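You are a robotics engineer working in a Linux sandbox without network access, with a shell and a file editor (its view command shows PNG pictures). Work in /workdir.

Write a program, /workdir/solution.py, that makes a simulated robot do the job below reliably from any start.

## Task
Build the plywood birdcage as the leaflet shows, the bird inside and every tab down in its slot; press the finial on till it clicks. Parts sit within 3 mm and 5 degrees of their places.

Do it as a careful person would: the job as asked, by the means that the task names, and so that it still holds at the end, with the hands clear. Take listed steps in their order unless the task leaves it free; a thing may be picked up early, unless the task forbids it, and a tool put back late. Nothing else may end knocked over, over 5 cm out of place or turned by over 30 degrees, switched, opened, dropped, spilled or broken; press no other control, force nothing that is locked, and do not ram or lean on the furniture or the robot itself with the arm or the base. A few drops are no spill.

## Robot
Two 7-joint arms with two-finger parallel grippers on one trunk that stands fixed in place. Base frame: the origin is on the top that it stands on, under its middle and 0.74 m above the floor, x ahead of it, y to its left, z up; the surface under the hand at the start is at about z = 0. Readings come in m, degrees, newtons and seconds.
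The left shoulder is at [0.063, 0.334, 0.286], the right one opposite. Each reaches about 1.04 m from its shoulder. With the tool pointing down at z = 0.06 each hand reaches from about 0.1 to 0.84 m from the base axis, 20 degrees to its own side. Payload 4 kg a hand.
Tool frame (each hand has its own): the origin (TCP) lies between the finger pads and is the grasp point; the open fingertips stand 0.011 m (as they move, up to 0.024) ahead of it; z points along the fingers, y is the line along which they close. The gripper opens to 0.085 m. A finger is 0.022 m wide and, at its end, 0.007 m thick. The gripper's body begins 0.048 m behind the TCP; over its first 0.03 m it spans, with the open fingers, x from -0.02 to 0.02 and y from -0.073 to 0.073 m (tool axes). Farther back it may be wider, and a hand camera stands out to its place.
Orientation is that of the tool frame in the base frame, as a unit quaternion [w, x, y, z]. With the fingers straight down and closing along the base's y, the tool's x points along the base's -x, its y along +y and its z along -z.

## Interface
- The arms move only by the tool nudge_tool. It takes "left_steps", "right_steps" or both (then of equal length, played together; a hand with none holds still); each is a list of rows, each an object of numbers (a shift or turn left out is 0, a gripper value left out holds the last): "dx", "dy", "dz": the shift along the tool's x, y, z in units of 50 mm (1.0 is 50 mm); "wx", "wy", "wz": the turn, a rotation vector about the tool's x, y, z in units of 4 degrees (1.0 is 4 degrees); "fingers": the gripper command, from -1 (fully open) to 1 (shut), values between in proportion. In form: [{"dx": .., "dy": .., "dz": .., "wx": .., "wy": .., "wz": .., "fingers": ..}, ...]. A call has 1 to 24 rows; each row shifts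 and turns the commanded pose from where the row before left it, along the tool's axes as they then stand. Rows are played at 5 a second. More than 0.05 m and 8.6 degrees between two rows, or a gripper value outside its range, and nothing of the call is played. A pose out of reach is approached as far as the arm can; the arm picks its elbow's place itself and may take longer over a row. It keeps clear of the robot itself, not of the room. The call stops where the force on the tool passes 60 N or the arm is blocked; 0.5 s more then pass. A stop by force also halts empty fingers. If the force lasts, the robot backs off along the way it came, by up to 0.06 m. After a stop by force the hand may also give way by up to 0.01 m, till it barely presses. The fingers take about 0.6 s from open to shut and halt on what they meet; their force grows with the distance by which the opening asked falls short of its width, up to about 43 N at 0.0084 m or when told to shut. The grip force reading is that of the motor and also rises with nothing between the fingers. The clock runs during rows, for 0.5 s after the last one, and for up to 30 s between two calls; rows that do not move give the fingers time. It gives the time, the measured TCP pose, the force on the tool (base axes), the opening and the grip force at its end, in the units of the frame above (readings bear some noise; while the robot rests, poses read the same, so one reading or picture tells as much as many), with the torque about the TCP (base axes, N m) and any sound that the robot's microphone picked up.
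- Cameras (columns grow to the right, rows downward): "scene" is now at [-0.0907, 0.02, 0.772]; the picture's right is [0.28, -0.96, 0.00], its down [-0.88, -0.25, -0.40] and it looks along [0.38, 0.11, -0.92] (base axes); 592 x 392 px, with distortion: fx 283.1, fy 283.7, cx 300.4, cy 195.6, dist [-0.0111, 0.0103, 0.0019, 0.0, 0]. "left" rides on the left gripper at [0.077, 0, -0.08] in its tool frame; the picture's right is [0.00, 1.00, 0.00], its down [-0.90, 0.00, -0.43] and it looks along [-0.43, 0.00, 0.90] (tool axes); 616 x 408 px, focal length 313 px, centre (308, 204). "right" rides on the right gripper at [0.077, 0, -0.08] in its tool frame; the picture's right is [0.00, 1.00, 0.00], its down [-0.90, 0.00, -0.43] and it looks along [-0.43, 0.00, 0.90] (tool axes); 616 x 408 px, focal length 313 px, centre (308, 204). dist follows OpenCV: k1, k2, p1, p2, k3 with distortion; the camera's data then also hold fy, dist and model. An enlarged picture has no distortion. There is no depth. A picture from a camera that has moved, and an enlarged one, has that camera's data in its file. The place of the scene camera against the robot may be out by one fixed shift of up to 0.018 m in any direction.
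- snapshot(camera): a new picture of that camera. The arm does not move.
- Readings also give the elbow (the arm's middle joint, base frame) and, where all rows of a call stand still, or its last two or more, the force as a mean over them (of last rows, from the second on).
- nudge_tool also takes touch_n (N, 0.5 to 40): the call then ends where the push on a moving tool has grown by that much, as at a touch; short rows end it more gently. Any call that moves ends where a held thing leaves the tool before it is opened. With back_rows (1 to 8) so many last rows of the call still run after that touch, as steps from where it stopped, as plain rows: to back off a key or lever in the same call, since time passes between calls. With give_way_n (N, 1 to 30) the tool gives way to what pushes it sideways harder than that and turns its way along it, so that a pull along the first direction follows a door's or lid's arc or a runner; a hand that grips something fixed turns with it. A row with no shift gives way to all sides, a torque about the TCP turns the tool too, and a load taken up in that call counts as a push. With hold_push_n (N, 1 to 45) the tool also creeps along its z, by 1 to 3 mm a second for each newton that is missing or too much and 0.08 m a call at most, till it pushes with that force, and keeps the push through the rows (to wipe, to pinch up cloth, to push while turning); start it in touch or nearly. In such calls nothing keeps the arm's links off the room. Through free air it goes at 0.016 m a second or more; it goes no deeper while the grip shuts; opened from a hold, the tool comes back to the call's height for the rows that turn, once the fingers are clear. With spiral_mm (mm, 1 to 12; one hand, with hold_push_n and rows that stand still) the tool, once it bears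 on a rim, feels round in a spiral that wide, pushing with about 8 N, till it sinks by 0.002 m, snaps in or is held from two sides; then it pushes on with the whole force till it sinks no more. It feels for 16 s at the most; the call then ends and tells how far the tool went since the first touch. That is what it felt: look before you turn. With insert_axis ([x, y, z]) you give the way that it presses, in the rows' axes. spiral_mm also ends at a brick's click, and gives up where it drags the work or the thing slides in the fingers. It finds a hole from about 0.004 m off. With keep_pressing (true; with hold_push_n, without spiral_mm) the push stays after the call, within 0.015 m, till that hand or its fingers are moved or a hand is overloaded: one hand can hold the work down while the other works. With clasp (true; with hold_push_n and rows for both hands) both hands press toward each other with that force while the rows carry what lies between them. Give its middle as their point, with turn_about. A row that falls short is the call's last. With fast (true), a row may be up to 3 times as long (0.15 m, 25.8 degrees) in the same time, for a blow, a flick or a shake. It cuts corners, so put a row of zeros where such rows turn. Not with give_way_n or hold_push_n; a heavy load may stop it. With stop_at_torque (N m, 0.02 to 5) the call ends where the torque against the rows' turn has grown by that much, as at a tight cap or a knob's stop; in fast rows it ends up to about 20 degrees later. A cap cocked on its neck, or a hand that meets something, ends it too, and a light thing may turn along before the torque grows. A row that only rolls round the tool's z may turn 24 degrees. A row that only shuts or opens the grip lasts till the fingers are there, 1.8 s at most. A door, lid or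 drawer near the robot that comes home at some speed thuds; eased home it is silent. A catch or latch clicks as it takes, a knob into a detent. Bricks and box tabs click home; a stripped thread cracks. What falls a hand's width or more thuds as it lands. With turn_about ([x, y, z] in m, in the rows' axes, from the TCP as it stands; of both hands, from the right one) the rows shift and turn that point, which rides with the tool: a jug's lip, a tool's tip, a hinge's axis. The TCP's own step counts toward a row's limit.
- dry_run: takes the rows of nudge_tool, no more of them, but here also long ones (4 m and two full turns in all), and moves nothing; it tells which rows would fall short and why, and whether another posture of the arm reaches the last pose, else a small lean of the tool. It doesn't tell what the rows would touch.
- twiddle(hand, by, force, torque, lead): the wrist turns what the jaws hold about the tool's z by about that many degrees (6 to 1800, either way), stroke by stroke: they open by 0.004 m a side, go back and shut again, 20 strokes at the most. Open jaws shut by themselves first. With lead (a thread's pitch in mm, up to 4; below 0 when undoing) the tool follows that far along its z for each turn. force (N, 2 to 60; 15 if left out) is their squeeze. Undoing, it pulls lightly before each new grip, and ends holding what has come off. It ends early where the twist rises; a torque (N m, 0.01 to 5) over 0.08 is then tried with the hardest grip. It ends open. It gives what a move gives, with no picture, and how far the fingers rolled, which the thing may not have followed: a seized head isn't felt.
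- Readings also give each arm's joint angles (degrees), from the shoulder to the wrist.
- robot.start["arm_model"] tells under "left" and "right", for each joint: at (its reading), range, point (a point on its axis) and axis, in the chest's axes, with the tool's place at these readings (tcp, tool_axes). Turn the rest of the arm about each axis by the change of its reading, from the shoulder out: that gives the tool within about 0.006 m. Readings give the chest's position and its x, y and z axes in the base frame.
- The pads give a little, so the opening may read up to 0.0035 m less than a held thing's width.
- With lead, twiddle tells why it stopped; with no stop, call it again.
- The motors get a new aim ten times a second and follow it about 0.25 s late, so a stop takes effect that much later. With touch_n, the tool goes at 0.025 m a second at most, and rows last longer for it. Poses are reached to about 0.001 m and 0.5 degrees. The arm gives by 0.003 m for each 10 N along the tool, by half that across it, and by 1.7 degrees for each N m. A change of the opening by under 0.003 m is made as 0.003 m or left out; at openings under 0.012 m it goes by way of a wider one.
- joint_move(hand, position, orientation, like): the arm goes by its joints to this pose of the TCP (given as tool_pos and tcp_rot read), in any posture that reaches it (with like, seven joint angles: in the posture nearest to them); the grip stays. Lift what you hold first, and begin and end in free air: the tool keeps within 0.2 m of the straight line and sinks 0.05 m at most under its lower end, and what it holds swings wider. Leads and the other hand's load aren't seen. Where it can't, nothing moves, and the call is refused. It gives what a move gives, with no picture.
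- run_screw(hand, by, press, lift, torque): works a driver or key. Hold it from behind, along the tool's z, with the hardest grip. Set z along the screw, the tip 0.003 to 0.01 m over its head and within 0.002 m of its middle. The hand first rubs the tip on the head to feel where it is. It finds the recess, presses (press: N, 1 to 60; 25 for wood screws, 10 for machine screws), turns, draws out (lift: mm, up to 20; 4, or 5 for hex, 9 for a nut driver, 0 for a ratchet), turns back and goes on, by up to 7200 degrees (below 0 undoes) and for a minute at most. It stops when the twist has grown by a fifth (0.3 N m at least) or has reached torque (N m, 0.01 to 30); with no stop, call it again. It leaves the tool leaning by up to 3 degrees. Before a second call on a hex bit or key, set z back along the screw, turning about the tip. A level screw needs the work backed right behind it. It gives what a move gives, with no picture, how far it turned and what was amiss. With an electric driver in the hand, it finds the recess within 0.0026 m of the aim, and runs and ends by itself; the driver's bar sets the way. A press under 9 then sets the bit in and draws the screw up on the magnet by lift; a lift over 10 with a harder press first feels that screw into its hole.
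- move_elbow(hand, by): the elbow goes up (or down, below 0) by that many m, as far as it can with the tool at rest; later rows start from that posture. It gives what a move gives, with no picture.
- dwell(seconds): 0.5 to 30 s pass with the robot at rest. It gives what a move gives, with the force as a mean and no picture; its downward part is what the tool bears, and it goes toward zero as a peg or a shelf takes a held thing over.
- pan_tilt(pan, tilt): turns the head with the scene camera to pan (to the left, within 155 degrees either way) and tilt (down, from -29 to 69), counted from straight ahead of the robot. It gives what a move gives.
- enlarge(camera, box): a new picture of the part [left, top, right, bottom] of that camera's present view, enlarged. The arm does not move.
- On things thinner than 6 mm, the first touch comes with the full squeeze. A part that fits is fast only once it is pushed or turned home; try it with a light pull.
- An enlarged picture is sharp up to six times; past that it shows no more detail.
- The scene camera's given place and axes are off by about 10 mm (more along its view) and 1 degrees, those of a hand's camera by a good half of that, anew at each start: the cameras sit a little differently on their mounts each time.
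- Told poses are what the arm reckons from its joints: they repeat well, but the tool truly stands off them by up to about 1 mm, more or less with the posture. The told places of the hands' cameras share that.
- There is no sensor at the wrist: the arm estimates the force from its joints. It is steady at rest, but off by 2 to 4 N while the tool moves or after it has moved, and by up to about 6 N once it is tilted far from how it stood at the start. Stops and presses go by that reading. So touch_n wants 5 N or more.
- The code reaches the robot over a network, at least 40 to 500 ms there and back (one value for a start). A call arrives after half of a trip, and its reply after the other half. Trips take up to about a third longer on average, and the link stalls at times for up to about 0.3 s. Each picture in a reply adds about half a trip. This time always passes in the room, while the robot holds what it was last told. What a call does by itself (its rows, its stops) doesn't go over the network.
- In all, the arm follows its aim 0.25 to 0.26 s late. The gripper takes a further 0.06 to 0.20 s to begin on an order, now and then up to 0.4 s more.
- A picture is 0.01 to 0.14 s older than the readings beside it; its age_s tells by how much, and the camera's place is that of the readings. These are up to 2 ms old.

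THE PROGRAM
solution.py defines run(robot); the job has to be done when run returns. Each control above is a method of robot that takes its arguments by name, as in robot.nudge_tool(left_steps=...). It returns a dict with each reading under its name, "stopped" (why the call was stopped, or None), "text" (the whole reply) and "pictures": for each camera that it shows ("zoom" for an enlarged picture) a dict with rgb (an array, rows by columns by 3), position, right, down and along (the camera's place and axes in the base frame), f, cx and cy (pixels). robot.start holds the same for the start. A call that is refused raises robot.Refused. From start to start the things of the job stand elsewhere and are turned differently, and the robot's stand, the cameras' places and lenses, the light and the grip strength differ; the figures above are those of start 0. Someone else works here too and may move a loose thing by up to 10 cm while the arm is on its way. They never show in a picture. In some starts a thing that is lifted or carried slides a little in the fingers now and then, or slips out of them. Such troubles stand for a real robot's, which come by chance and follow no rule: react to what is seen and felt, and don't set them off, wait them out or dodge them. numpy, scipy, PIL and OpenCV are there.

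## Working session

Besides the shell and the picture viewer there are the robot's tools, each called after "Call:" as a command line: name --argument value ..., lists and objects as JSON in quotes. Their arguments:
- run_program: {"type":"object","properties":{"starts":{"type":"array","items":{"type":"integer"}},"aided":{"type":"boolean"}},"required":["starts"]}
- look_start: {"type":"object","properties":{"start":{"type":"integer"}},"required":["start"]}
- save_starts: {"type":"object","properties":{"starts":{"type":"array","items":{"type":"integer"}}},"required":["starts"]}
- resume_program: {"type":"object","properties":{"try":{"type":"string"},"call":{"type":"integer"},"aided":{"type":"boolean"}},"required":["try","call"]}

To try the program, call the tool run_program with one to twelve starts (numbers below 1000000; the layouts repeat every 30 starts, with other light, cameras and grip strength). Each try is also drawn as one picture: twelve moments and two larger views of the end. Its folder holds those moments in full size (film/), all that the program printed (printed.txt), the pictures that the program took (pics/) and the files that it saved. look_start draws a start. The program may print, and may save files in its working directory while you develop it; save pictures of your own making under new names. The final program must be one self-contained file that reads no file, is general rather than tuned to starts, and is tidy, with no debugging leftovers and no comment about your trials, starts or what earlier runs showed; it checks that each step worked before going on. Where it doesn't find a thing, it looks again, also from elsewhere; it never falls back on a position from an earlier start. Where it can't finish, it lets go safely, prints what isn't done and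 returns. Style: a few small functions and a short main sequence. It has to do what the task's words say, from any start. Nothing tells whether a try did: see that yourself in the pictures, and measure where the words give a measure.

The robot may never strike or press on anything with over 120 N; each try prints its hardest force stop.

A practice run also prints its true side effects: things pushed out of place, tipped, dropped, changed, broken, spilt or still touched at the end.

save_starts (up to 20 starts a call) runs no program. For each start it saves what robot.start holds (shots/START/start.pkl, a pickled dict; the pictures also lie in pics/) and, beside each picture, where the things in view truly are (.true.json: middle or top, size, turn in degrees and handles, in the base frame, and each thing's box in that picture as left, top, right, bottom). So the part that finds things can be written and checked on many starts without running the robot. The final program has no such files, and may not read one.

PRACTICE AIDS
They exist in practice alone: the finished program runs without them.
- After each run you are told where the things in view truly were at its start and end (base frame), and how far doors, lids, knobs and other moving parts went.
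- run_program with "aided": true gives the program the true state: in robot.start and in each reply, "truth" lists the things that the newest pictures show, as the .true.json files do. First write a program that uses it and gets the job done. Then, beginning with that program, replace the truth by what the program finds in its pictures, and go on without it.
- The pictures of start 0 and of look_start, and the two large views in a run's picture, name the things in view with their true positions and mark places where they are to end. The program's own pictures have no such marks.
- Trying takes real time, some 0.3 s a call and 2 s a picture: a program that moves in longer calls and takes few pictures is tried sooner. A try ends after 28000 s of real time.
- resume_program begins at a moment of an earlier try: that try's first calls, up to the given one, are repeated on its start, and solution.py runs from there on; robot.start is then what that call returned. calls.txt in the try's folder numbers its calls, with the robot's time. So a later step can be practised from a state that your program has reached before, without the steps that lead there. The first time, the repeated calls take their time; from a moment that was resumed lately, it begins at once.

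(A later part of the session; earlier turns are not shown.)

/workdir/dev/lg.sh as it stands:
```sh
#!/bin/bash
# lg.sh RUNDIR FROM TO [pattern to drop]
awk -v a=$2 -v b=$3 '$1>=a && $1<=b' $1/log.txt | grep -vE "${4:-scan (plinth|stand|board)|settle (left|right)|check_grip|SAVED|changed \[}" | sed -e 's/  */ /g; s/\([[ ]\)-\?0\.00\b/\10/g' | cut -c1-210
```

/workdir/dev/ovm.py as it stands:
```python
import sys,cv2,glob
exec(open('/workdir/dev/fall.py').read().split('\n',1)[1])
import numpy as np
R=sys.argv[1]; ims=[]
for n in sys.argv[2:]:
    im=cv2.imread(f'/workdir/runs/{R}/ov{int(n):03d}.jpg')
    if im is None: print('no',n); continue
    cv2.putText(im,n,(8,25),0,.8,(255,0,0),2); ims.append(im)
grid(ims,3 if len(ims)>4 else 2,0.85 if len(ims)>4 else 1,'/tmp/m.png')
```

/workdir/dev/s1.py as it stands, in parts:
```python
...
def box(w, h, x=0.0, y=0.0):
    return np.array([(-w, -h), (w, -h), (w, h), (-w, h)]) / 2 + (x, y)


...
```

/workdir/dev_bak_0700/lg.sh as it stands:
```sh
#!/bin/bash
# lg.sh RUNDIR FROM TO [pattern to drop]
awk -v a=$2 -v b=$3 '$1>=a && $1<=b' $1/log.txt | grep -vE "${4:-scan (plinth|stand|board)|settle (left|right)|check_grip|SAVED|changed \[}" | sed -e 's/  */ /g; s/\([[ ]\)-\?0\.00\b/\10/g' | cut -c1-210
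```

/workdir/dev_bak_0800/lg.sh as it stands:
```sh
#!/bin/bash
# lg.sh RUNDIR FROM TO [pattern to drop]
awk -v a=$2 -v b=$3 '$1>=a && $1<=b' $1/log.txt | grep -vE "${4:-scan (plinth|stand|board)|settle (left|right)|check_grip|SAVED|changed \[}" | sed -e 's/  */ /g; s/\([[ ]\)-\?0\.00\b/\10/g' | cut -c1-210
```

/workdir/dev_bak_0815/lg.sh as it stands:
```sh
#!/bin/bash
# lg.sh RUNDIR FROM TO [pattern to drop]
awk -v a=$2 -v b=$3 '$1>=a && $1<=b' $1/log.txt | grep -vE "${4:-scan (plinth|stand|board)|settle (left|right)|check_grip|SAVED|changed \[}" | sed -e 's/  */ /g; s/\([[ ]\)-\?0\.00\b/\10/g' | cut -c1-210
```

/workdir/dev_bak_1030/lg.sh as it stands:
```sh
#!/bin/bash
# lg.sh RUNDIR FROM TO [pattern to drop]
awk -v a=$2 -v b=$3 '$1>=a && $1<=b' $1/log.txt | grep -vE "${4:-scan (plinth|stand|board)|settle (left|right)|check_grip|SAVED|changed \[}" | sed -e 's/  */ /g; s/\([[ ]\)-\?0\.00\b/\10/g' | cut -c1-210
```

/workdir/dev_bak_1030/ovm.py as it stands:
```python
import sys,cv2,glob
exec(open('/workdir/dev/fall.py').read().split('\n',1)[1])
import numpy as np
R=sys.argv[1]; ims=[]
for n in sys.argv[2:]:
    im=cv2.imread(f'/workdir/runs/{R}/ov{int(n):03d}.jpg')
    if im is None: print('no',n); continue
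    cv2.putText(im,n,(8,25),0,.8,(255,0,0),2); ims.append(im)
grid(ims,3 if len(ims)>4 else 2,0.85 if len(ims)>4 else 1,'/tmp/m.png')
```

```bash
cd /workdir; python3 - <<'E'
import cv2,numpy as np
L=[('040_start8',170),('040_start8',189),('040_start16',187),('040_start16',206),('040_start13',145),('040_start13',171)]
ims=[]
for r,n in L:
    im=cv2.imread(f'runs/{r}/raw{n:03d}.png'); cv2.putText(im,f'{r} {n}',(8,25),0,.7,(255,0,0),2); ims.append(im)
cv2.imwrite('/tmp/m.png',np.vstack([np.hstack(ims[:3]),np.hstack(ims[3:])]))
E
awk '$1>=145 && $1<=158' runs/040_start13/trace.txt | cut -c1-200;  awk '$1>=170 && $1<=185' runs/040_start8/trace.txt | cut -c1-200
```

```text
146 294.9 nudge r 1 [286.60 155.90 127.50 179.88 -23.85 -170.01] [47, 54, -19, 63, -3, 81, 131] elb [0.295, -0.086, 0.536] F [-1.1, 0.7, 1.1] gap 0.004 
147 295.8 nudge r 1 [285.90 155.50 125.30 179.75 -23.86 -169.39] [47, 54, -19, 63, -3, 80, 131] elb [0.295, -0.086, 0.536] F [-1.7, -0.2, 2.6] gap 0.004 
148 296.6 nudge r 1 [286.20 155.80 125.30 -179.89 -24.01 -169.46] [47, 54, -19, 62, -3, 81, 131] elb [0.295, -0.085, 0.5339] F [-1.5, -1.2, 4.6] gap 0.004 
149 297.5 nudge r 1 [286.90 155.90 125.30 179.98 -24.00 -169.44] [47, 54, -19, 62, -3, 81, 131] elb [0.2961, -0.085, 0.534] F [-1.7, -0.5, 7.8] gap 0.004 
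150 298.3 nudge r 1 [286.70 155.90 125.20 179.97 -24.11 -169.44] [47, 54, -19, 62, -3, 81, 131] elb [0.2961, -0.086, 0.534] F [-1.5, -1.0, 10.6] gap 0.004 
151 299.1 nudge r 1 [286.80 155.90 125.10 179.85 -24.10 -169.41] [47, 54, -19, 62, -3, 81, 131] elb [0.2961, -0.086, 0.534] F [-1.3, -1.9, 13.9] gap 0.004 
152 300.0 nudge r 1 [287.10 155.90 125.00 179.60 -24.19 -169.35] [47, 54, -19, 63, -3, 81, 131] elb [0.297, -0.0869, 0.5337] F [-1.5, -1.0, 17.1] gap 0.004 
153 300.8 nudge r 1 [286.40 155.90 124.90 179.78 -24.56 -169.27] [47, 54, -19, 62, -3, 81, 131] elb [0.2979, -0.0849, 0.532] F [-0.5, -0.9, 18.4] gap 0.004 
154 302.0 nudge r 1 [286.70 155.80 117.80 -179.34 -23.94 -169.81] [47, 55, -19, 62, -3, 81, 131] elb [0.2962, -0.0821, 0.5299] F [-1.0, -0.1, 0.2] gap 0.004 stopped in row 1 (right hand): the force on
155 303.4 nudge r 7 [285.50 156.30 116.40 -179.44 -23.93 -169.91] [47, 55, -19, 63, -3, 80, 130] elb [0.2962, -0.0821, 0.5299] F [-1.2, 0.3, 2.5] gap 0.004 stopped in row 4 (right hand): the force on 
156 305.1 nudge r 7 [284.90 156.20 114.80 -179.19 -23.95 -169.96] [47, 55, -19, 62, -2, 80, 130] elb [0.297, -0.0809, 0.5279] F [-1.6, -0.1, 0.4] gap 0.004 stopped in row 6 (right hand): the force on 
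157 306.6 nudge r 4 [285.90 156.10 132.80 -179.22 -23.95 -169.84] [47, 54, -19, 61, -2, 82, 130] elb [0.2939, -0.085, 0.5351] F [-1.2, 0.1, -1.2] gap 0.004 
158 307.9 nudge r 1 [293.60 150.20 147.60 -179.84 -24.01 -169.71] [46, 53, -20, 61, -3, 84, 131] elb [0.296, -0.0943, 0.5419] F [-1.0, 0.6, 0.3] gap 0.004 
171 342.6 nudge r 1 [314.70 120.70 125.40 180.00 0.00 171.17] [47, 41, -23, 86, 18, 57, 97] elb [0.251, -0.1349, 0.6061] F [-0.2, 2.8, 1.0] gap 0.004 
172 343.4 nudge r 1 [315.10 119.90 121.50 180.00 0.00 171.17] [47, 41, -23, 87, 18, 56, 97] elb [0.2519, -0.1339, 0.605] F [-1.2, 1.3, 1.0] gap 0.004 
173 344.2 nudge r 1 [315.10 120.90 121.80 180.00 0.00 171.17] [47, 41, -23, 86, 18, 56, 96] elb [0.2519, -0.1339, 0.605] F [-1.5, 2.3, -0.5] gap 0.004 
174 345.9 nudge r 10 [313.90 120.60 116.50 -179.88 -0.11 171.17] [47, 42, -23, 87, 18, 56, 96] elb [0.2528, -0.132, 0.6029] F [-2.0, 1.7, 0.4] gap 0.004 stopped in row 5 (right hand): the force on the
175 347.6 nudge r 8 [314.10 121.50 116.20 179.89 -0.01 171.17] [47, 42, -23, 87, 18, 55, 96] elb [0.2528, -0.1311, 0.6029] F [-1.0, 0.6, 1.8] gap 0.004 stopped in row 5 (right hand): the force on the 
176 349.0 nudge r 4 [314.60 120.30 134.90 179.89 -0.01 171.17] [46, 40, -24, 86, 18, 58, 97] elb [0.2489, -0.1391, 0.6102] F [-0.8, 2.5, 1.0] gap 0.004 
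177 350.2 nudge r 1 [322.50 125.50 145.50 179.89 -0.01 171.17] [46, 40, -24, 83, 17, 60, 98] elb [0.2511, -0.1391, 0.609] F [-0.9, 0.8, 2.3] gap 0.004 
178 353.7 nudge r 14 [321.90 125.80 118.40 180.00 0.00 171.17] [46, 42, -23, 85, 18, 57, 97] elb [0.258, -0.13, 0.5991] F [0.1, 1.4, 3.0] gap 0.004 stopped in row 14 (right hand): the force on the too
179 354.7 nudge r 2 [315.30 120.80 130.10 179.88 0.11 171.17] [46, 40, -24, 86, 18, 57, 96] elb [0.251, -0.138, 0.6081] F [-0.6, 1.1, 1.9] gap 0.004 
181 356.1 nudge r 1 [314.40 120.80 126.40 180.00 0.00 171.17] [46, 41, -24, 86, 18, 57, 96] elb [0.2519, -0.1361, 0.6059] F [0.6, 2.3, 1.4] gap 0.004 
182 357.0 nudge r 1 [315.40 121.90 122.10 180.00 0.00 171.17] [47, 41, -24, 86, 18, 56, 96] elb [0.2538, -0.1341, 0.6039] F [0.3, 2.9, 0.2] gap 0.004 
183 358.6 nudge r 10 [315.20 122.00 116.70 -179.99 -0.11 171.17] [47, 42, -23, 86, 19, 56, 96] elb [0.256, -0.132, 0.6011] F [0.1, 3.0, 1.1] gap 0.004 stopped in row 5 (right hand): the force on the t
184 360.2 nudge r 7 [315.00 122.50 116.60 -179.78 0.13 171.17] [47, 42, -23, 86, 19, 56, 96] elb [0.2549, -0.131, 0.6009] F [-0.3, 1.5, 0.8] gap 0.004 stopped in row 5 (right hand): the force on the t
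185 361.6 nudge r 4 [315.30 122.10 134.60 -179.89 0.12 171.17] [46, 40, -24, 85, 18, 58, 96] elb [0.2509, -0.138, 0.6078] F [-1.5, 2.8, 0.3] gap 0.004 
```

View /tmp/m.png

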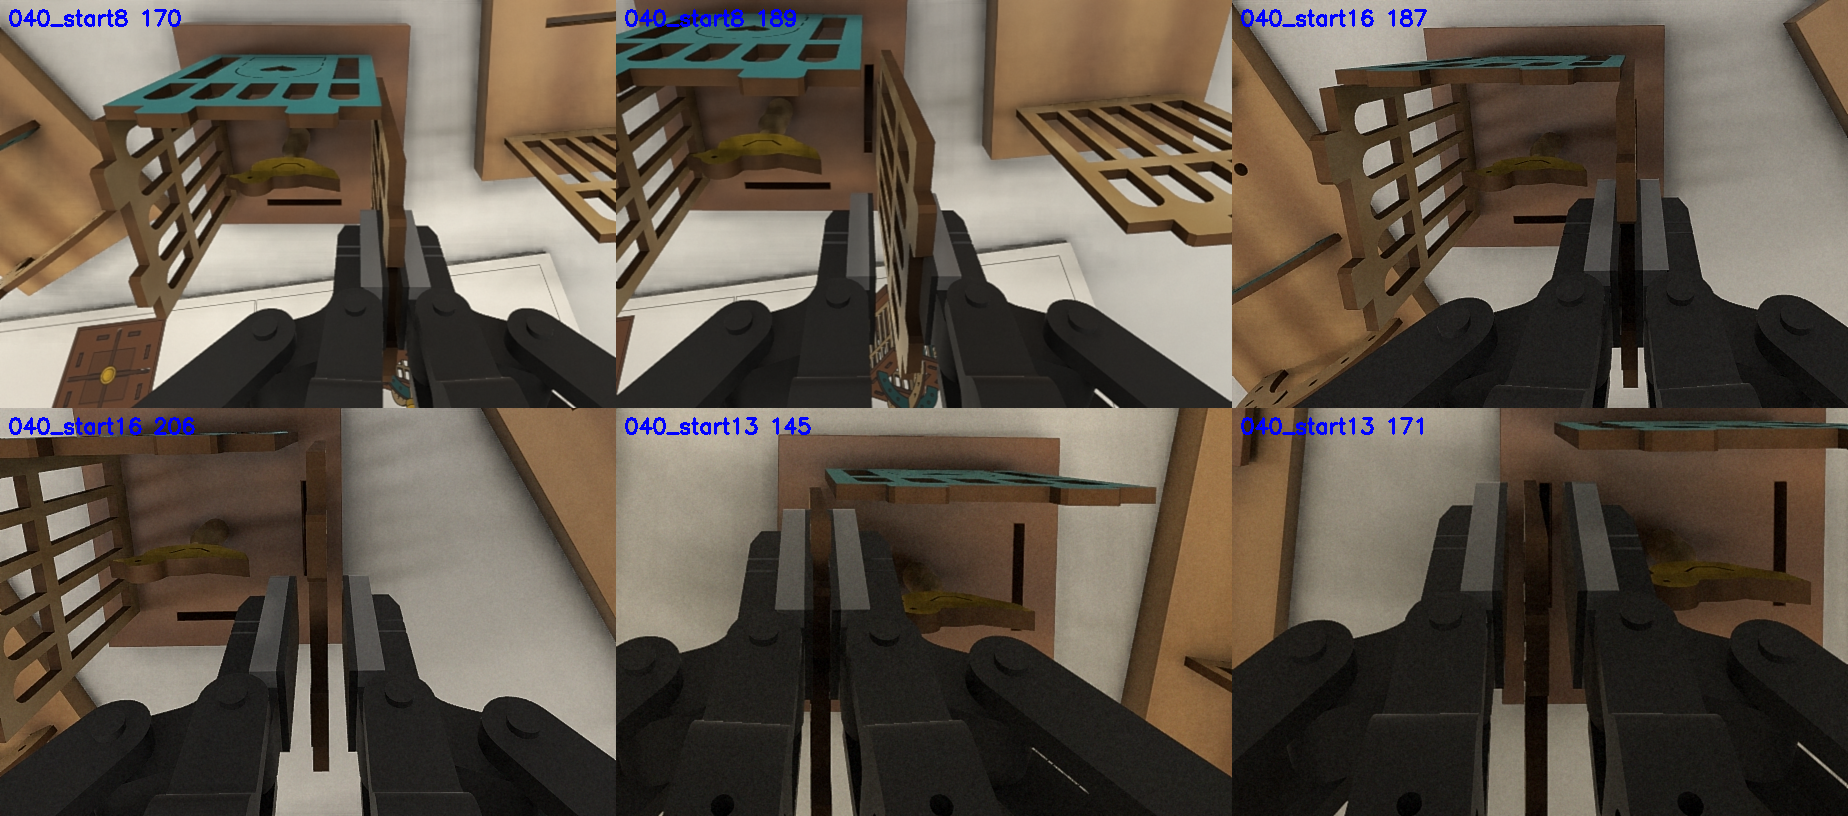

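```bash
cd /workdir; python3 dev/ovm.py 040_start8 166 170 180 301; dev/lg.sh runs/040_start16 704 765 | cut -c1-190; grep -E "calibrate|= \[" runs/040_start8/log.txt | head -4 | cut -c1-200
```

```text
704 1349 plan job slotted arch left k1 seat [350.30 18.59 114.37 0.01 0.02 -100.68] on roof frame calls 0
704 1349 pick slotted arch
708 1359 best board [0.80 0.80] moved 1.0 [331.35 -174.18 0.60 0.01 0.01 -75.59]
710 1362 best board [0.92] moved 1.5 [331.49 -174.91 1.91 0 0.01 -75.57]
710 1362 scan slotted arch 0.78 [0 0 0 0 0 0]
710 1362 fit slotted arch 0.91 [-0.25 0.19 0.05 -0.03 -0.14 -0.01] -> [392.15 -159.05 15.96 -0.03 -0.12 -75.58]
715 1367 grasp slotted arch
718 1372 = gap 0.0039 inhand [-0.32 0 0.24 0 -0.38 0] J [49, 50, -14, 71, 12, 60, 12] TRUE slotted arch-est [-0.70 0.73 -1.90] yaw -76.0 tilt 0 calls 3
718 1372 insert slotted arch
719 1375 carry at [349.90 18.60 259.60 179.72 -0.51 -100.46] calls 1
720 1375 best plinth [0.88 0.88] moved 0.8 [350.36 17.83 0.30 0.01 0.01 -100.49]
722 1383 lower 7 [-0.57 8.77 7.15 0.11 -0.03 -0.06] [2.2, -0.1, 2.3] TRUE slotted arch-est [-0.02 1.21 -1.91] yaw -100.0 tilt 0 calls 1
724 1384 best plinth [0.78] moved 0.5 [350.67 17.97 0.61 0 0 -100.69]
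724 1384 fit slotted arch 0.62 [0 0.34 0 0 0 0.06] -> [350.96 16.83 131.60 0.21 -0.09 -100.49]
724 1384 measure_plate inhand [-0.33 -0.33 1.90 0 -0.38 -0.06] J [31, 25, -23, 101, 11, 56, 43] TRUE slotted arch-est [0.11 1.12 -1.05] yaw -100.0 tilt 0 {'afresh': False} calls 4
727 1388 settle (0, 0)[-0.38 -0.27 -0.11 -0.19 -0.21 -0.05] calls 2
728 1390 lower 7 [0.11 -0.18 -0.31 -0.19 -0.21 -0.05] [0.3, 0.9, 2.0] TRUE slotted arch-est [-0.56 1.04 -0.75] yaw -101.0 tilt 0 calls 1
730 1392 let_go TRUE slotted arch-est [-0.67 1.03 -1.06] yaw -101.0 tilt 0 calls 2
732 1394 best plinth [0.82] moved 0.9 [350.14 18.58 0.92 -0.02 0.01 -100.77]
732 1394 scan slotted arch 0.70 [0 0 0 0 0 0]
732 1394 fit slotted arch 0.87 [-0.13 0.05 0.06 -0.21 0.03 -0.04] -> [350.25 18.68 114.98 -0.23 0.04 -100.82]
732 1394 sits_right TrueTRUE slotted arch-est [-0.18 0.45 -1.37] yaw -101.0 tilt 0 calls 2
736 1405 plan job spiked arch left k2 seat [350.18 18.56 114.92 0.01 0.02 -10.77] on roof frame calls 0
736 1405 pick spiked arch
741 1416 best board [0.98 0.98] moved 2.5 [330.78 -172.54 0.64 0.02 -0.02 -75.59]
743 1420 best board [0.95] moved 1.1 [329.98 -173.22 0.38 0.01 0 -75.73]
743 1420 scan spiked arch 0.77 [0 0 0 0 0 0]
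743 1420 fit spiked arch 0.88 [-0.09 -0.14 -0.01 -0.01 -0.02 0.04] -> [448.54 -142.96 14.38 -0.01 -0.02 -75.69]
744 1421 grasp spiked arch
747 1426 = gap 0.0039 inhand [0.68 0 -0.07 0 0.14 0] J [44, 51, -12, 70, 10, 61, -161] TRUE spiked arch-est [0.14 -0.80 -0.59] yaw -76.0 tilt 0 calls 3
747 1426 insert spiked arch
751 1441 carry at [333.10 21.90 260.60 -179.90 0.13 168.98] calls 4
752 1441 best plinth [0.80 0.80] moved 0.4 [350.06 18.22 0.17 0.02 0.01 -100.74]
754 1451 lower 7 [0.48 41.86 6.89 0.04 -0.30 0.30] [1.5, 0.1, 1.6] TRUE spiked arch-est [-0.14 -0.26 -2.07] yaw -10.0 tilt 0 calls 1
756 1453 best plinth [0.78] moved 0.4 [350.12 18.54 0.33 0 0 -100.68]
756 1453 fit spiked arch 0.50 [0 -0.42 0 -0.02 0 0.01] -> [349.01 17.72 145.97 -0.04 0.37 -11.01]
756 1453 measure_plate inhand [0.69 -0.41 1.32 0.02 0.14 -0.01] J [28, 24, -28, 102, 13, 57, 130] TRUE spiked arch-est [0.82 0.30 0.04] yaw -11.0 tilt 1 {'afresh': False} calls 4
764 1461 settle (0, 0)[0.63 0.43 0.31 -0.10 -0.21 0.25] calls 7
  5    16  calibrate left plinth
 26    58    = [77.49 -3.25 -88.00 -19.23 -19.81 88.39][308.54 78.95 0.00 0.00 0.00 -98.04]TRUE plinth-est [-0.54 0.05 0.00] yaw 82.0 tilt 0 calls 21
 26    58  calibrate right plinth
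 52   112    = [74.38 -9.52 -79.22 -20.94 -19.87 88.11][308.42 79.17 0.00 0.00 0.00 -98.15]TRUE plinth-est [-0.42 -0.17 -0.00] yaw 82.0 tilt 0 calls 26
```

View /tmp/m.png

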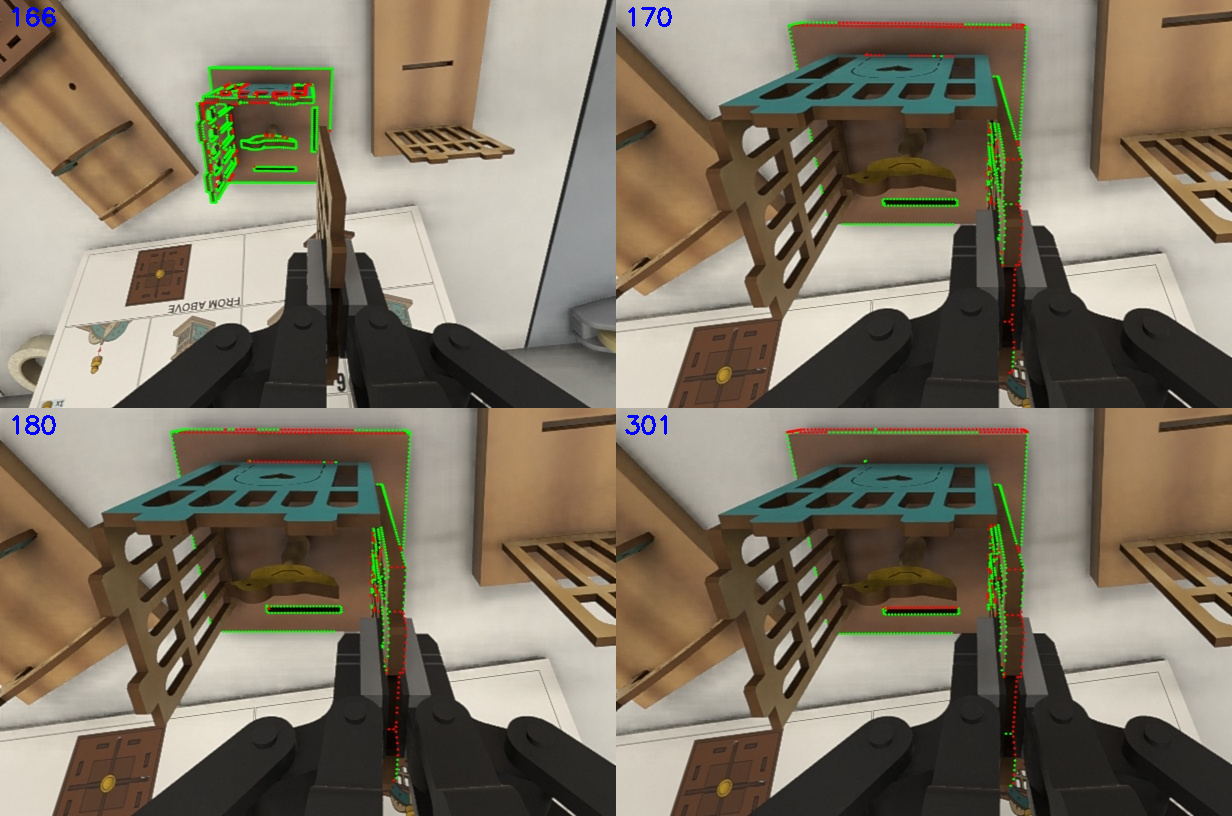

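```bash
cd /workdir; dev/lg.sh runs/040_start8 356 366 | cut -c1-170; echo ...; dev/lg.sh runs/040_start8 398 425 | grep -v NONE | cut -c1-170; echo ...; dev/lg.sh runs/040_start8 473 600 | grep -v NONE | cut -c1-170 | head -50; python3 dev/ovm.py 040_start8 344 362 398 406 415 486
```

```text
356 655 ! nudge_tool heard: thud | stopped in row 11 (left hand): the held thing left the tool; the commanded pose is now the measured one [[0.4, -0.1, 0.0]] []
356 655 TROUBLE a part slipped out of the left hand
356 655 regroup
363 670 best board [0.70 0.63] moved 1.7 [242.96 -132.76 0.17 0 0 -66.76]
363 670 best stand [0.97 0.97] moved 3.0 [237.19 237.91 0.48 0.02 0 -93.19]
363 670 best plinth [0.80 0.79] moved 1.6 [308.64 81.68 0.23 0 -0.01 -99.31]
363 670 search roof frame
364 670 changes [[0.253, -0.18], [0.122, -0.155]] calls 1
366 678 best roof frame [0.52 0.52 0.52 0.51] moved 0.0 [253.19 -180.14 -3.00 0.42 0.32 -82.20]
366 678 best roof frame [0.52 0.52 0.52 0.51] moved 25.1 [246.59 -172.97 20.13 4.88 0.29 88.56]
366 678 plan job roof frame left k0 seat [307.37 80.65 108.22 -0.03 0 81.30] on plinth calls 0
366 678 pick roof frame
...
398 778 plan job slotted arch left k3 seat [308.64 79.89 113.91 0 0.01 -98.65] on roof frame calls 0
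398 778 pick slotted arch
403 790 best board [0.77 0.55] moved 8.5 [234.30 -135.91 0.16 0 -0.01 -65.59]
406 795 best board [0.57] moved 0.6 [234.36 -136.44 0.38 0 0 -65.66]
406 795 scan slotted arch 0.07 [0 0 0 -1.50 0 0]
406 795 fit slotted arch 0.21 [0.18 -0.33 -0.01 -0.12 0.05 -0.32] -> [291.07 -110.99 14.38 -1.63 0.04 -65.98]
406 795 TROUBLE the slotted arch is not in its place
406 795 regroup
412 806 best board [0.69 0.69] moved 6.1 [228.33 -137.44 0.23 0 -0.01 -66.08]
412 806 best stand [0.97 0.97] moved 3.0 [237.20 237.90 0.48 0.02 0 -93.19]
412 806 best plinth [0.75 0.75] moved 2.6 [309.37 82.30 0.52 0 -0.04 -98.95]
412 806 search slotted arch
413 806 changes [] calls 1
415 816 best slotted arch [0 0 0 0] moved 0.0 [291.07 -110.99 14.38 -1.63 0.04 -65.98]
415 816 best slotted arch [0.76 0.70 0.70 0.69] moved 39.5 [298.52 -93.86 49.19 -137.38 67.82 154.08]
415 816 regroup
417 850 best board [0.68 0.68] moved 0.4 [228.54 -137.27 0.34 0 -0.01 -66.08]
417 850 best stand [0.97 0.97] moved 3.0 [237.19 237.91 0.48 0.02 0 -93.19]
417 850 best plinth [0.75 0.75] moved 2.6 [309.35 82.30 0.53 0 -0.04 -98.95]
417 850 search slotted arch
418 850 changes [] calls 1
420 859 best slotted arch [0 0 0 0] moved 0.0 [298.52 -93.86 49.19 -137.38 67.82 154.08]
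420 859 best slotted arch [0.86 0.85 0.84 0.83] moved 47.9 [290.16 -110.01 4.87 -17.71 2.06 -66.22]
420 859 regroup
422 894 best board [0.68 0.68] moved 0.4 [228.55 -137.40 0.30 0 -0.01 -66.13]
422 894 best stand [0.97 0.97] moved 3.0 [237.19 237.92 0.49 0.02 0 -93.19]
422 894 best plinth [0.74 0.74] moved 2.6 [309.35 82.34 0.54 0 -0.04 -98.95]
422 894 search slotted arch
423 894 changes [] calls 1
425 902 best slotted arch [0 0 0 0] moved 0.0 [290.16 -110.01 4.87 -17.71 2.06 -66.22]
425 902 best slotted arch [0.72 0.72 0.71 0.68] moved 5.9 [292.87 -111.81 9.76 -17.87 -2.04 -65.20]
425 902 plan raise slotted arch left k18 seat [308.64 79.89 113.91 -0.01 0 171.35] on roof frame calls 0
425 902 pick slotted arch
...
473 1038 best plinth [0.79] moved 0.7 [308.71 80.48 0.18 0 0 -98.94]
473 1038 scan slotted arch 0.64 [0 0 0 0 0 0]
473 1038 fit slotted arch 0.79 [-0.42 0 0.10 0.01 -0.20 0.05] -> [308.77 80.90 114.28 0.02 -0.20 -98.89]
473 1038 sits_right TrueTRUE slotted arch-est [0.30 -0.48 -0.63] yaw -99.0 tilt 0 calls 2
476 1045 plan job spiked arch left k1 seat [308.70 80.48 114.18 0 0 -8.94] on roof frame calls 0
476 1045 pick spiked arch
480 1055 best board [0.93 0.93] moved 6.3 [234.28 -135.73 0.98 0 0.01 -65.41]
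483 1060 best board [0.86] moved 1.0 [233.47 -135.21 0.74 0 0 -65.36]
483 1060 scan spiked arch 0.09 [0 0 0 -0.75 0 0]
483 1060 fit spiked arch 0.26 [-0.17 0.21 0.09 0.02 -0.26 0.39] -> [344.93 -83.89 14.84 -0.73 -0.26 -64.96]
483 1060 TROUBLE the spiked arch is not in its place
483 1060 regroup
488 1071 best board [0.69 0.68] moved 6.7 [226.89 -136.28 0.27 0 -0.01 -65.79]
488 1071 best stand [0.97 0.97] moved 3.0 [237.20 237.91 0.48 0.02 0 -93.19]
488 1071 best plinth [0.72 0.72] moved 2.4 [309.49 82.63 0.53 -0.01 -0.03 -99.12]
488 1071 search spiked arch
489 1071 changes [] calls 1
491 1080 best spiked arch [0 0 0 0] moved 0.0 [344.93 -83.89 14.84 -0.73 -0.26 -64.96]
491 1080 best spiked arch [0.90 0.84 0.76 0.73] moved 74.0 [361.32 -38.73 71.17 -113.00 77.93 -178.94]
491 1080 plan job spiked arch right k2 seat [308.70 80.48 114.18 0 0 -8.94] on roof frame calls 0
491 1080 pick spiked arch
496 1130 TROUBLE the right hand was stopped (stopped in row 5 (right hand): the force on the tool changed by as much as was asked; the commanded pose now lies on the row'
496 1130 regroup
502 1144 best board [0.69 0.69] moved 5.7 [232.17 -134.09 0.34 0 -0.01 -65.71]
502 1144 best stand [0.97 0.97] moved 3.0 [237.20 237.92 0.48 0.02 0 -93.19]
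502 1144 best plinth [0.72 0.72] moved 2.4 [309.48 82.67 0.52 -0.02 -0.03 -99.11]
502 1144 search spiked arch
503 1144 changes [[0.524, 0.251]] calls 1
505 1152 best spiked arch [0 0 0 0] moved 0.0 [513.44 274.66 2.13 -113.00 77.93 -178.94]
505 1152 best spiked arch [0.46 0.41 0.23 0.21] moved 0.0 [513.44 274.66 2.13 -113.00 77.93 -178.94]
509 1192 best spiked arch [0 0 0 0] moved 0.0 [361.32 -38.73 71.17 -113.00 77.93 -178.94]
509 1192 best spiked arch [0.68 0.55 0.46 0.46] moved 19.0 [362.39 -34.40 52.72 -42.61 67.91 -108.25]
509 1192 plan job spiked arch right k0 seat [308.70 80.48 114.18 0 0 -8.94] on roof frame calls 0
509 1192 pick spiked arch
513 1240 TROUBLE the right hand was stopped (stopped in row 6 (right hand): the force on the tool changed by as much as was asked; the commanded pose now lies on the row'
513 1240 regroup
519 1254 best board [0.61 0.61] moved 5.8 [232.18 -133.92 0.27 0 -0.01 -65.64]
519 1254 best stand [0.97 0.97] moved 3.0 [237.19 237.92 0.48 0.02 0 -93.19]
519 1254 best plinth [0.71 0.71] moved 2.4 [309.49 82.69 0.54 -0.02 -0.03 -99.13]
519 1254 search spiked arch
520 1254 changes [] calls 1
523 1263 best spiked arch [0 0 0 0] moved 0.0 [362.39 -34.40 52.72 -42.61 67.91 -108.25]
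523 1263 best spiked arch [0.96 0.96 0.94 0.74] moved 24.0 [368.72 -57.34 49.35 -161.86 9.65 117.69]
523 1263 regroup
528 1301 best board [0.65 0.65] moved 0.5 [227.11 -136.62 0.33 0 -0.01 -65.88]
528 1301 best stand [0.97 0.97] moved 3.0 [237.19 237.92 0.48 0.02 0 -93.19]
528 1301 best plinth [0.70 0.70] moved 2.4 [309.52 82.69 0.54 -0.02 -0.03 -99.13]
528 1301 search spiked arch
529 1301 changes [] calls 1
532 1312 best spiked arch [0 0 0 0] moved 0.0 [368.72 -57.34 49.35 -161.86 9.65 117.69]
no 362
no 486[ WARN:0@0.009] global loadsave.cpp:275 findDecoder imread_('/workdir/runs/040_start8/ov362.jpg'): can't open/read file: check file path/integrity
[ WARN:0@0.013] global loadsave.cpp:275 findDecoder imread_('/workdir/runs/040_start8/ov486.jpg'): can't open/read file: check file path/integrity
```

View /tmp/m.png

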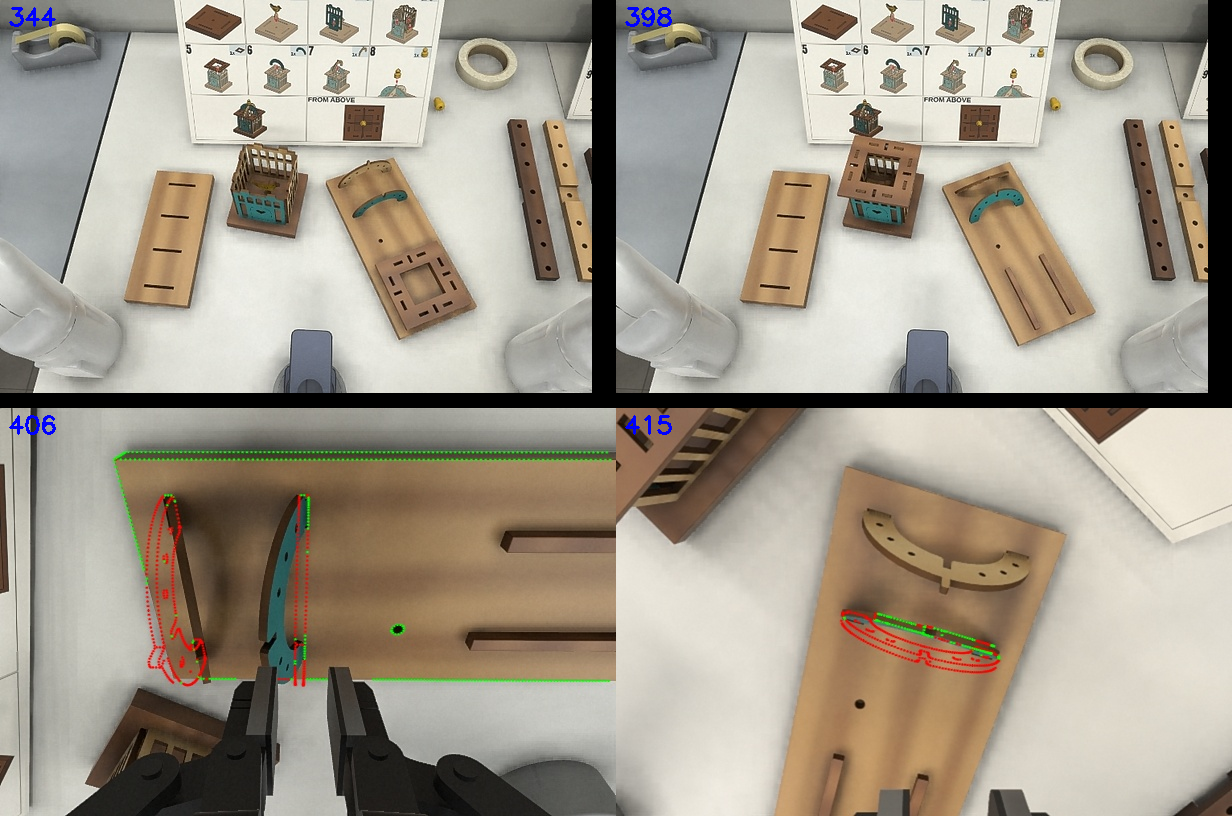

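```bash
cd /workdir; dev/lg.sh runs/040_start5 60 260 | grep -vE "NONE|best (board|stand|plinth)|regroup|search" | cut -c1-190 | head -64; for f in runs/040_start5/ov*.jpg; do basename $f .jpg | cut -c3-; done | tr '\n' ' '
```

```text
 60 132 best finial [0.84 0.75 0.64 0.54] moved 1.2 [147.10 5.32 11.08 -180.00 78.02 -179.94]
 61 132 plan job bird left k3 seat [304.09 66.95 18.00 0 0 -47.74] on plinth calls 0
 61 132 pick bird
 69 152 scan bird 0.95 [0 0 0 0 0 0]
 69 152 fit bird 0.94 [-0.13 0.04 0.07 -0.02 0.15 0.03] -> [249.07 -114.19 14.73 -0.02 0.15 -77.07]
 70 153 grasp bird
 73 158 = gap 0.0059 inhand [0.45 0 -0.13 0 0.10 0] J [57, 46, -20, 81, 16, 68, -4] TRUE bird-est [-0.18 0.64 -0.54] yaw -77.0 tilt 0 calls 3
 73 158 insert bird
 74 161 ! nudge_tool heard: thud | stopped in row 10 (left hand): the held thing left the tool; the commanded pose is now the measured one [[0.3, 1.6, 0.3]] []
 74 161 TROUBLE a part slipped out of the left hand
 85 186 scan bird 0 [0 0 0 0 0 0]
 85 186 fit bird 0.05 [-0.07 0.01 0.38 -0.12 -0.36 1.25] -> [303.97 66.44 18.18 -0.14 -0.37 -46.39]
 85 186 sits_right FalseTRUE bird-est [2.89 125.56 -37.67] yaw -95.0 tilt 94 calls 2
 85 186 plan job bird left k3 seat [304.01 66.39 17.80 -0.01 -0.01 -47.63] on plinth calls 0
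 85 186 pick bird
 90 193 scan bird 0.04 [0 0 0 0.75 0 0]
 90 193 fit bird 0.12 [0.15 0.03 -0.05 -0.01 0.16 -0.06] -> [304.44 66.27 18.05 0.62 -0.21 -46.53]
 90 193 TROUBLE the bird is not in its place
 95 201 changes [[0.301, 0.177]] calls 1
 97 208 best bird [0.92 0.91 0.90 0.90] moved 45.2 [283.89 194.24 11.73 -89.55 1.62 -95.86]
 97 208 plan lay1 bird left k10 seat [392.66 -251.75 6.00 -90.00 0 60.00] on None calls 0
 97 208 pick bird
101 243 best bird [0.90] moved 5.1 [281.31 194.98 7.42 -89.61 1.51 -95.06]
102 244 grasp bird
105 249 TROUBLE the bird was missed
105 249 TROUBLE the bird was missed
106 250 ! nudge_tool stopped in row 1 (left hand): the force on the tool passed its limit at 60 N (the readings are from after the stop); the commanded [[0.0, 1.3, 1.6]] []
112 261 changes [[0.311, 0.178]] calls 1
114 270 best bird [0.92 0.92 0.91 0.91] moved 22.5 [292.46 196.92 11.74 -89.54 2.02 -97.43]
114 270 plan lay1 bird left k10 seat [392.66 -251.75 6.00 -90.00 0 60.00] on None calls 0
114 270 pick bird
118 306 best bird [0.88] moved 4.2 [290.99 197.64 7.84 -89.68 2.28 -96.60]
119 308 grasp bird
122 313 TROUBLE the bird was missed
122 313 TROUBLE the bird was missed
129 324 changes [[0.317, 0.183]] calls 1
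131 332 best bird [0.92 0.92 0.92 0.92] moved 20.6 [301.66 198.93 11.28 -89.42 1.04 -97.36]
131 332 plan lay1 bird left k10 seat [392.66 -251.75 6.00 -90.00 0 60.00] on None calls 0
131 332 pick bird
135 367 best bird [0.85] moved 4.1 [300.32 200.40 7.71 -89.88 1.41 -96.74]
136 368 grasp bird
139 373 TROUBLE the bird was missed
139 373 TROUBLE the bird was missed
146 384 changes [[0.322, 0.185]] calls 1
148 392 best bird [0.91 0.91 0.91 0.91] moved 22.1 [308.57 200.63 11.65 -89.74 2.56 -97.55]
148 392 plan lay1 bird left k11 seat [392.66 -251.75 6.00 -90.00 0 60.00] on None calls 0
148 392 pick bird
153 428 best bird [0.77] moved 3.5 [306.67 200.04 8.83 -94.20 0.84 -97.10]
154 430 grasp bird
157 435 TROUBLE the bird was missed
157 435 TROUBLE the bird was missed
164 449 changes [[0.315, 0.181], [0.39, 0.289]] calls 1
166 458 best bird [0.97 0.96 0.95 0.95] moved 19.1 [298.65 197.34 11.34 -89.83 1.83 -93.86]
166 458 plan lay1 bird left k11 seat [392.66 -251.75 6.00 -90.00 0 60.00] on None calls 0
166 458 pick bird
171 495 best bird [0.78] moved 2.9 [297.17 196.58 8.93 -94.10 0.90 -93.56]
172 497 grasp bird
176 503 = gap 0.0196 inhand [0.27 0 0.36 0 -0.32 0] J [39, 36, -1, 116, 21, 46, 37] TRUE bird-est [3.02 2.17 -1.56] yaw -104.0 tilt 94 calls 4
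176 503 set_down bird bird
177 506 ! nudge_tool heard: thud, thud | stopped in row 10 (left hand): the held thing left the tool; the commanded pose is now the measured one [[-0.2, 1.1, 1.1]] []
177 506 TROUBLE a part slipped out of the left hand
185 520 changes [[0.293, 0.262], [0.205, 0.206], [0.165, 0.17]] calls 1
187 528 best bird [0.32 0.30 0 0] moved 0.0 [268.61 256.47 0.04 -90.03 -1.19 -79.06]
187 528 best bird [0.59 0.57 0.53 0.51] moved 42.6 [286.68 284.36 26.70 67.70 -74.70 37.35]
003 004 005 007 009 011 014 016 019 021 024 026 032 035 037 040 042 046 048 050 053 057 058 059 060 061 066 069 080 083 085 088 090 094 095 097 101 111 112 114 118 128 129 131 135 145 146 148 153 163 164 166 171 184 185 187 191 192 194 198 199 201 205 206 208 212 213 215 219 220 222 226 227 229 233 234 236 
```

```bash
cd /workdir; awk '$1>=101 && $1<=107' runs/040_start5/trace.txt | cut -c1-230; dev/lg.sh runs/040_start5 185 240 | grep -vE "NONE|best (board|stand|plinth)|regroup|search" | cut -c1-170 | head -24; python3 dev/ovm.py 040_start5 95 97 101 185 187 194
```

```text
102 244.4 nudge l 1 [325.80 172.10 69.80 179.75 -21.31 84.77] [35, 34, -15, 120, 33, 48, -161] elb [0.256, 0.1993, 0.6342] F [-0.3, 0.4, 2.0] gap 0.0381 
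103 246.6 nudge l 5 [327.60 185.90 33.30 179.46 -21.40 84.99] [42, 38, -4, 123, 32, 38, -160] elb [0.256, 0.1621, 0.6178] F [0.4, -0.4, 3.4] gap 0.0381 
104 248.0 nudge l 2 [328.30 185.70 32.50 179.29 -21.41 85.02] [43, 38, -2, 123, 31, 37, -158] elb [0.2529, 0.1572, 0.6168] F [-1.1, -0.8, 2.6] gap 0.0381 stopped in row 2 (left hand): the force on the tool changed 
105 249.3 nudge l 1 [328.30 185.30 33.30 179.28 -21.25 85.02] [43, 38, -3, 123, 31, 37, -158] elb [0.2521, 0.1581, 0.6181] F [-1.6, -0.9, 3.4] gap 0.0 
106 250.5 nudge l 1 [329.30 185.40 33.90 179.55 -21.22 85.39] [43, 38, -3, 123, 30, 38, -158] elb [0.2541, 0.1599, 0.6181] F [0.0, 1.3, 1.6] gap 0.0353 stopped in row 1 (left hand): the force on the tool passed i
107 251.8 nudge l 3 [327.50 169.60 77.00 179.37 -21.07 85.42] [43, 32, -5, 119, 26, 46, -154] elb [0.2281, 0.1819, 0.6418] F [-0.9, 1.4, 1.0] gap 0.0353 
185 520 changes [[0.293, 0.262], [0.205, 0.206], [0.165, 0.17]] calls 1
187 528 best bird [0.32 0.30 0 0] moved 0.0 [268.61 256.47 0.04 -90.03 -1.19 -79.06]
187 528 best bird [0.59 0.57 0.53 0.51] moved 42.6 [286.68 284.36 26.70 67.70 -74.70 37.35]
192 564 changes [[0.294, 0.262], [0.205, 0.206], [0.165, 0.17]] calls 1
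194 571 best bird [0 0 0 0] moved 0.0 [287.08 286.32 -1.44 67.70 -74.70 37.35]
194 571 best bird [0.55 0.53 0.53 0.52] moved 22.2 [284.98 284.93 20.61 69.25 -74.90 35.66]
199 608 changes [[0.294, 0.262], [0.205, 0.206], [0.165, 0.17]] calls 1
201 615 best bird [0 0 0 0] moved 0.0 [287.17 286.55 -1.24 69.25 -74.90 35.66]
201 615 best bird [0.67 0.56 0.52 0.52] moved 58.1 [294.28 229.30 5.45 -15.24 -12.16 -73.68]
206 652 changes [[0.294, 0.262], [0.206, 0.203], [0.164, 0.17]] calls 1
208 659 best bird [0 0 0 0] moved 0.0 [289.07 253.78 -23.81 -15.24 -12.16 -73.68]
208 659 best bird [0.62 0.54 0.52 0.51] moved 36.9 [285.77 275.94 5.45 -11.95 7.27 -76.76]
213 696 changes [[0.294, 0.262], [0.205, 0.206], [0.164, 0.17]] calls 1
215 704 best bird [0 0 0 0] moved 0.0 [288.15 262.67 -24.89 -11.95 7.27 -76.76]
215 704 best bird [0.71 0.62 0.53 0.50] moved 45.4 [294.18 229.49 5.45 -15.08 -11.83 -73.64]
220 740 changes [[0.294, 0.262], [0.206, 0.203], [0.165, 0.17]] calls 1
222 747 best bird [0 0 0 0] moved 0.0 [289.10 253.93 -23.86 -15.08 -11.83 -73.64]
222 747 best bird [0.53 0.52 0.51 0.49] moved 79.0 [277.40 248.76 54.06 158.42 -1.02 -75.45]
227 784 changes [[0.294, 0.262], [0.205, 0.206], [0.164, 0.17]] calls 1
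229 791 best bird [0 0 0 0] moved 0.0 [303.01 263.57 23.73 158.42 -1.02 -75.45]
229 791 best bird [0.71 0.55 0.54 0.52] moved 32.7 [293.36 237.89 5.99 -14.52 -9.80 -73.05]
234 828 changes [[0.294, 0.262], [0.206, 0.203], [0.164, 0.17]] calls 1
236 835 best bird [0 0 0 0] moved 0.0 [289.01 255.20 -24.13 -14.52 -9.80 -73.05]
236 835 best bird [0.57 0.50 0.49 0.47] moved 69.5 [291.33 285.44 38.43 -115.18 71.34 165.17]
```

View /tmp/m.png

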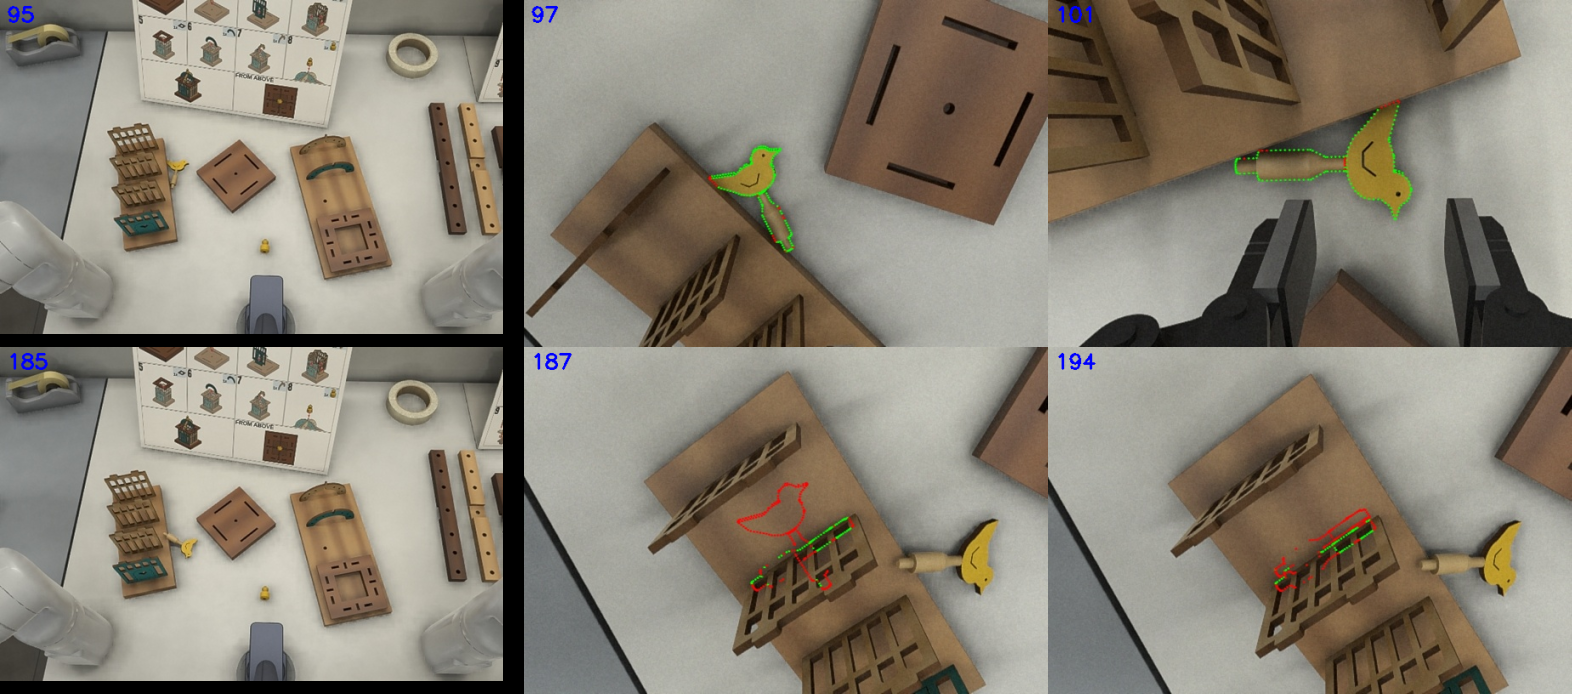

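```bash
cd /workdir; python3 - <<'E'
import cv2,numpy as np
def crop(f,box,s): 
    im=cv2.imread(f)[box[1]:box[3],box[0]:box[2]]; return cv2.resize(im,None,fx=s,fy=s,interpolation=cv2.INTER_CUBIC)
a=crop('runs/040_start8/raw170.png',(160,0,430,90),4); b=crop('runs/040_start8/ov170.jpg',(160,0,430,90),4)
cv2.imwrite('/tmp/a.png',np.vstack([a,b]))
E
dev/lg.sh runs/040_start24 302 345 | grep -vE "NONE|regroup|search" | cut -c1-170; python3 dev/ovm.py 040_start24 309 326 340 378
```

```text
304 569 best finial [0.92 0.92 0.63 0.63] moved 1.8 [351.82 -96.82 11.08 180.00 77.97 113.52]
304 569 plan lay0 finial right k6 seat [404.62 -70.68 11.09 180.00 78.00 120.00] on None calls 0
304 569 pick finial
309 592 best finial [0.92 0.89] moved 0.5 [351.35 -96.78 11.07 180.00 77.99 114.31]
310 593 grasp finial
311 596 TROUBLE the fingers did not get down to the finial
311 596 TROUBLE the fingers did not get down to the finial
317 609 best board [0.99 0.96] moved 2.5 [343.87 -187.10 -0.15 -0.01 -0.01 -84.13]
317 609 best stand [0.99 0.99] moved 3.2 [318.39 173.50 -0.48 -0.02 -0.01 -93.70]
317 609 best plinth [0.76 0.76] moved 2.1 [354.10 2.98 -0.39 0.02 -0.01 -67.81]
319 618 best finial [0.92 0.92 0.63 0.63] moved 0.7 [351.05 -97.42 11.07 180.00 78.03 113.52]
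319 618 plan lay1 finial left k1 seat [444.62 -70.68 11.09 180.00 78.00 120.00] on None calls 0
319 618 pick finial
325 645 best finial [0.91 0.90] moved 0.6 [351.09 -96.83 11.07 -180.00 78.03 114.07]
327 647 grasp finial
328 650 TROUBLE the fingers did not get down to the finial
328 650 TROUBLE the fingers did not get down to the finial
334 660 best board [0.99 0.97] moved 2.5 [343.88 -187.11 -0.14 -0.01 -0.01 -84.13]
334 660 best stand [0.99 0.99] moved 3.2 [318.41 173.50 -0.49 -0.02 -0.01 -93.71]
334 660 best plinth [0.75 0.75] moved 2.2 [353.97 2.84 -0.36 0.02 -0.01 -67.54]
336 669 best finial [0.92 0.92 0.63 0.63] moved 0.4 [351.43 -97.03 11.07 180.00 78.01 113.77]
336 669 plan lay0 finial right k7 seat [404.62 -70.68 11.09 180.00 78.00 120.00] on None calls 0
336 669 pick finial
340 689 best finial [0.61 0.50] moved 6.8 [348.34 -91.34 9.04 178.97 89.98 114.92]
341 691 grasp finial
345 697 = gap 0.0172 inhand [-1.67 0 -2.11 0 0.03 0] J [-4, 42, -21, 120, -35, 33, -45] TRUE finial-est [2.59 -5.58 -0.35] yaw -117.0 tilt 102 calls 4
345 697 set_down finial finial
no 326[ WARN:0@0.009] global loadsave.cpp:275 findDecoder imread_('/workdir/runs/040_start24/ov326.jpg'): can't open/read file: check file path/integrity
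```

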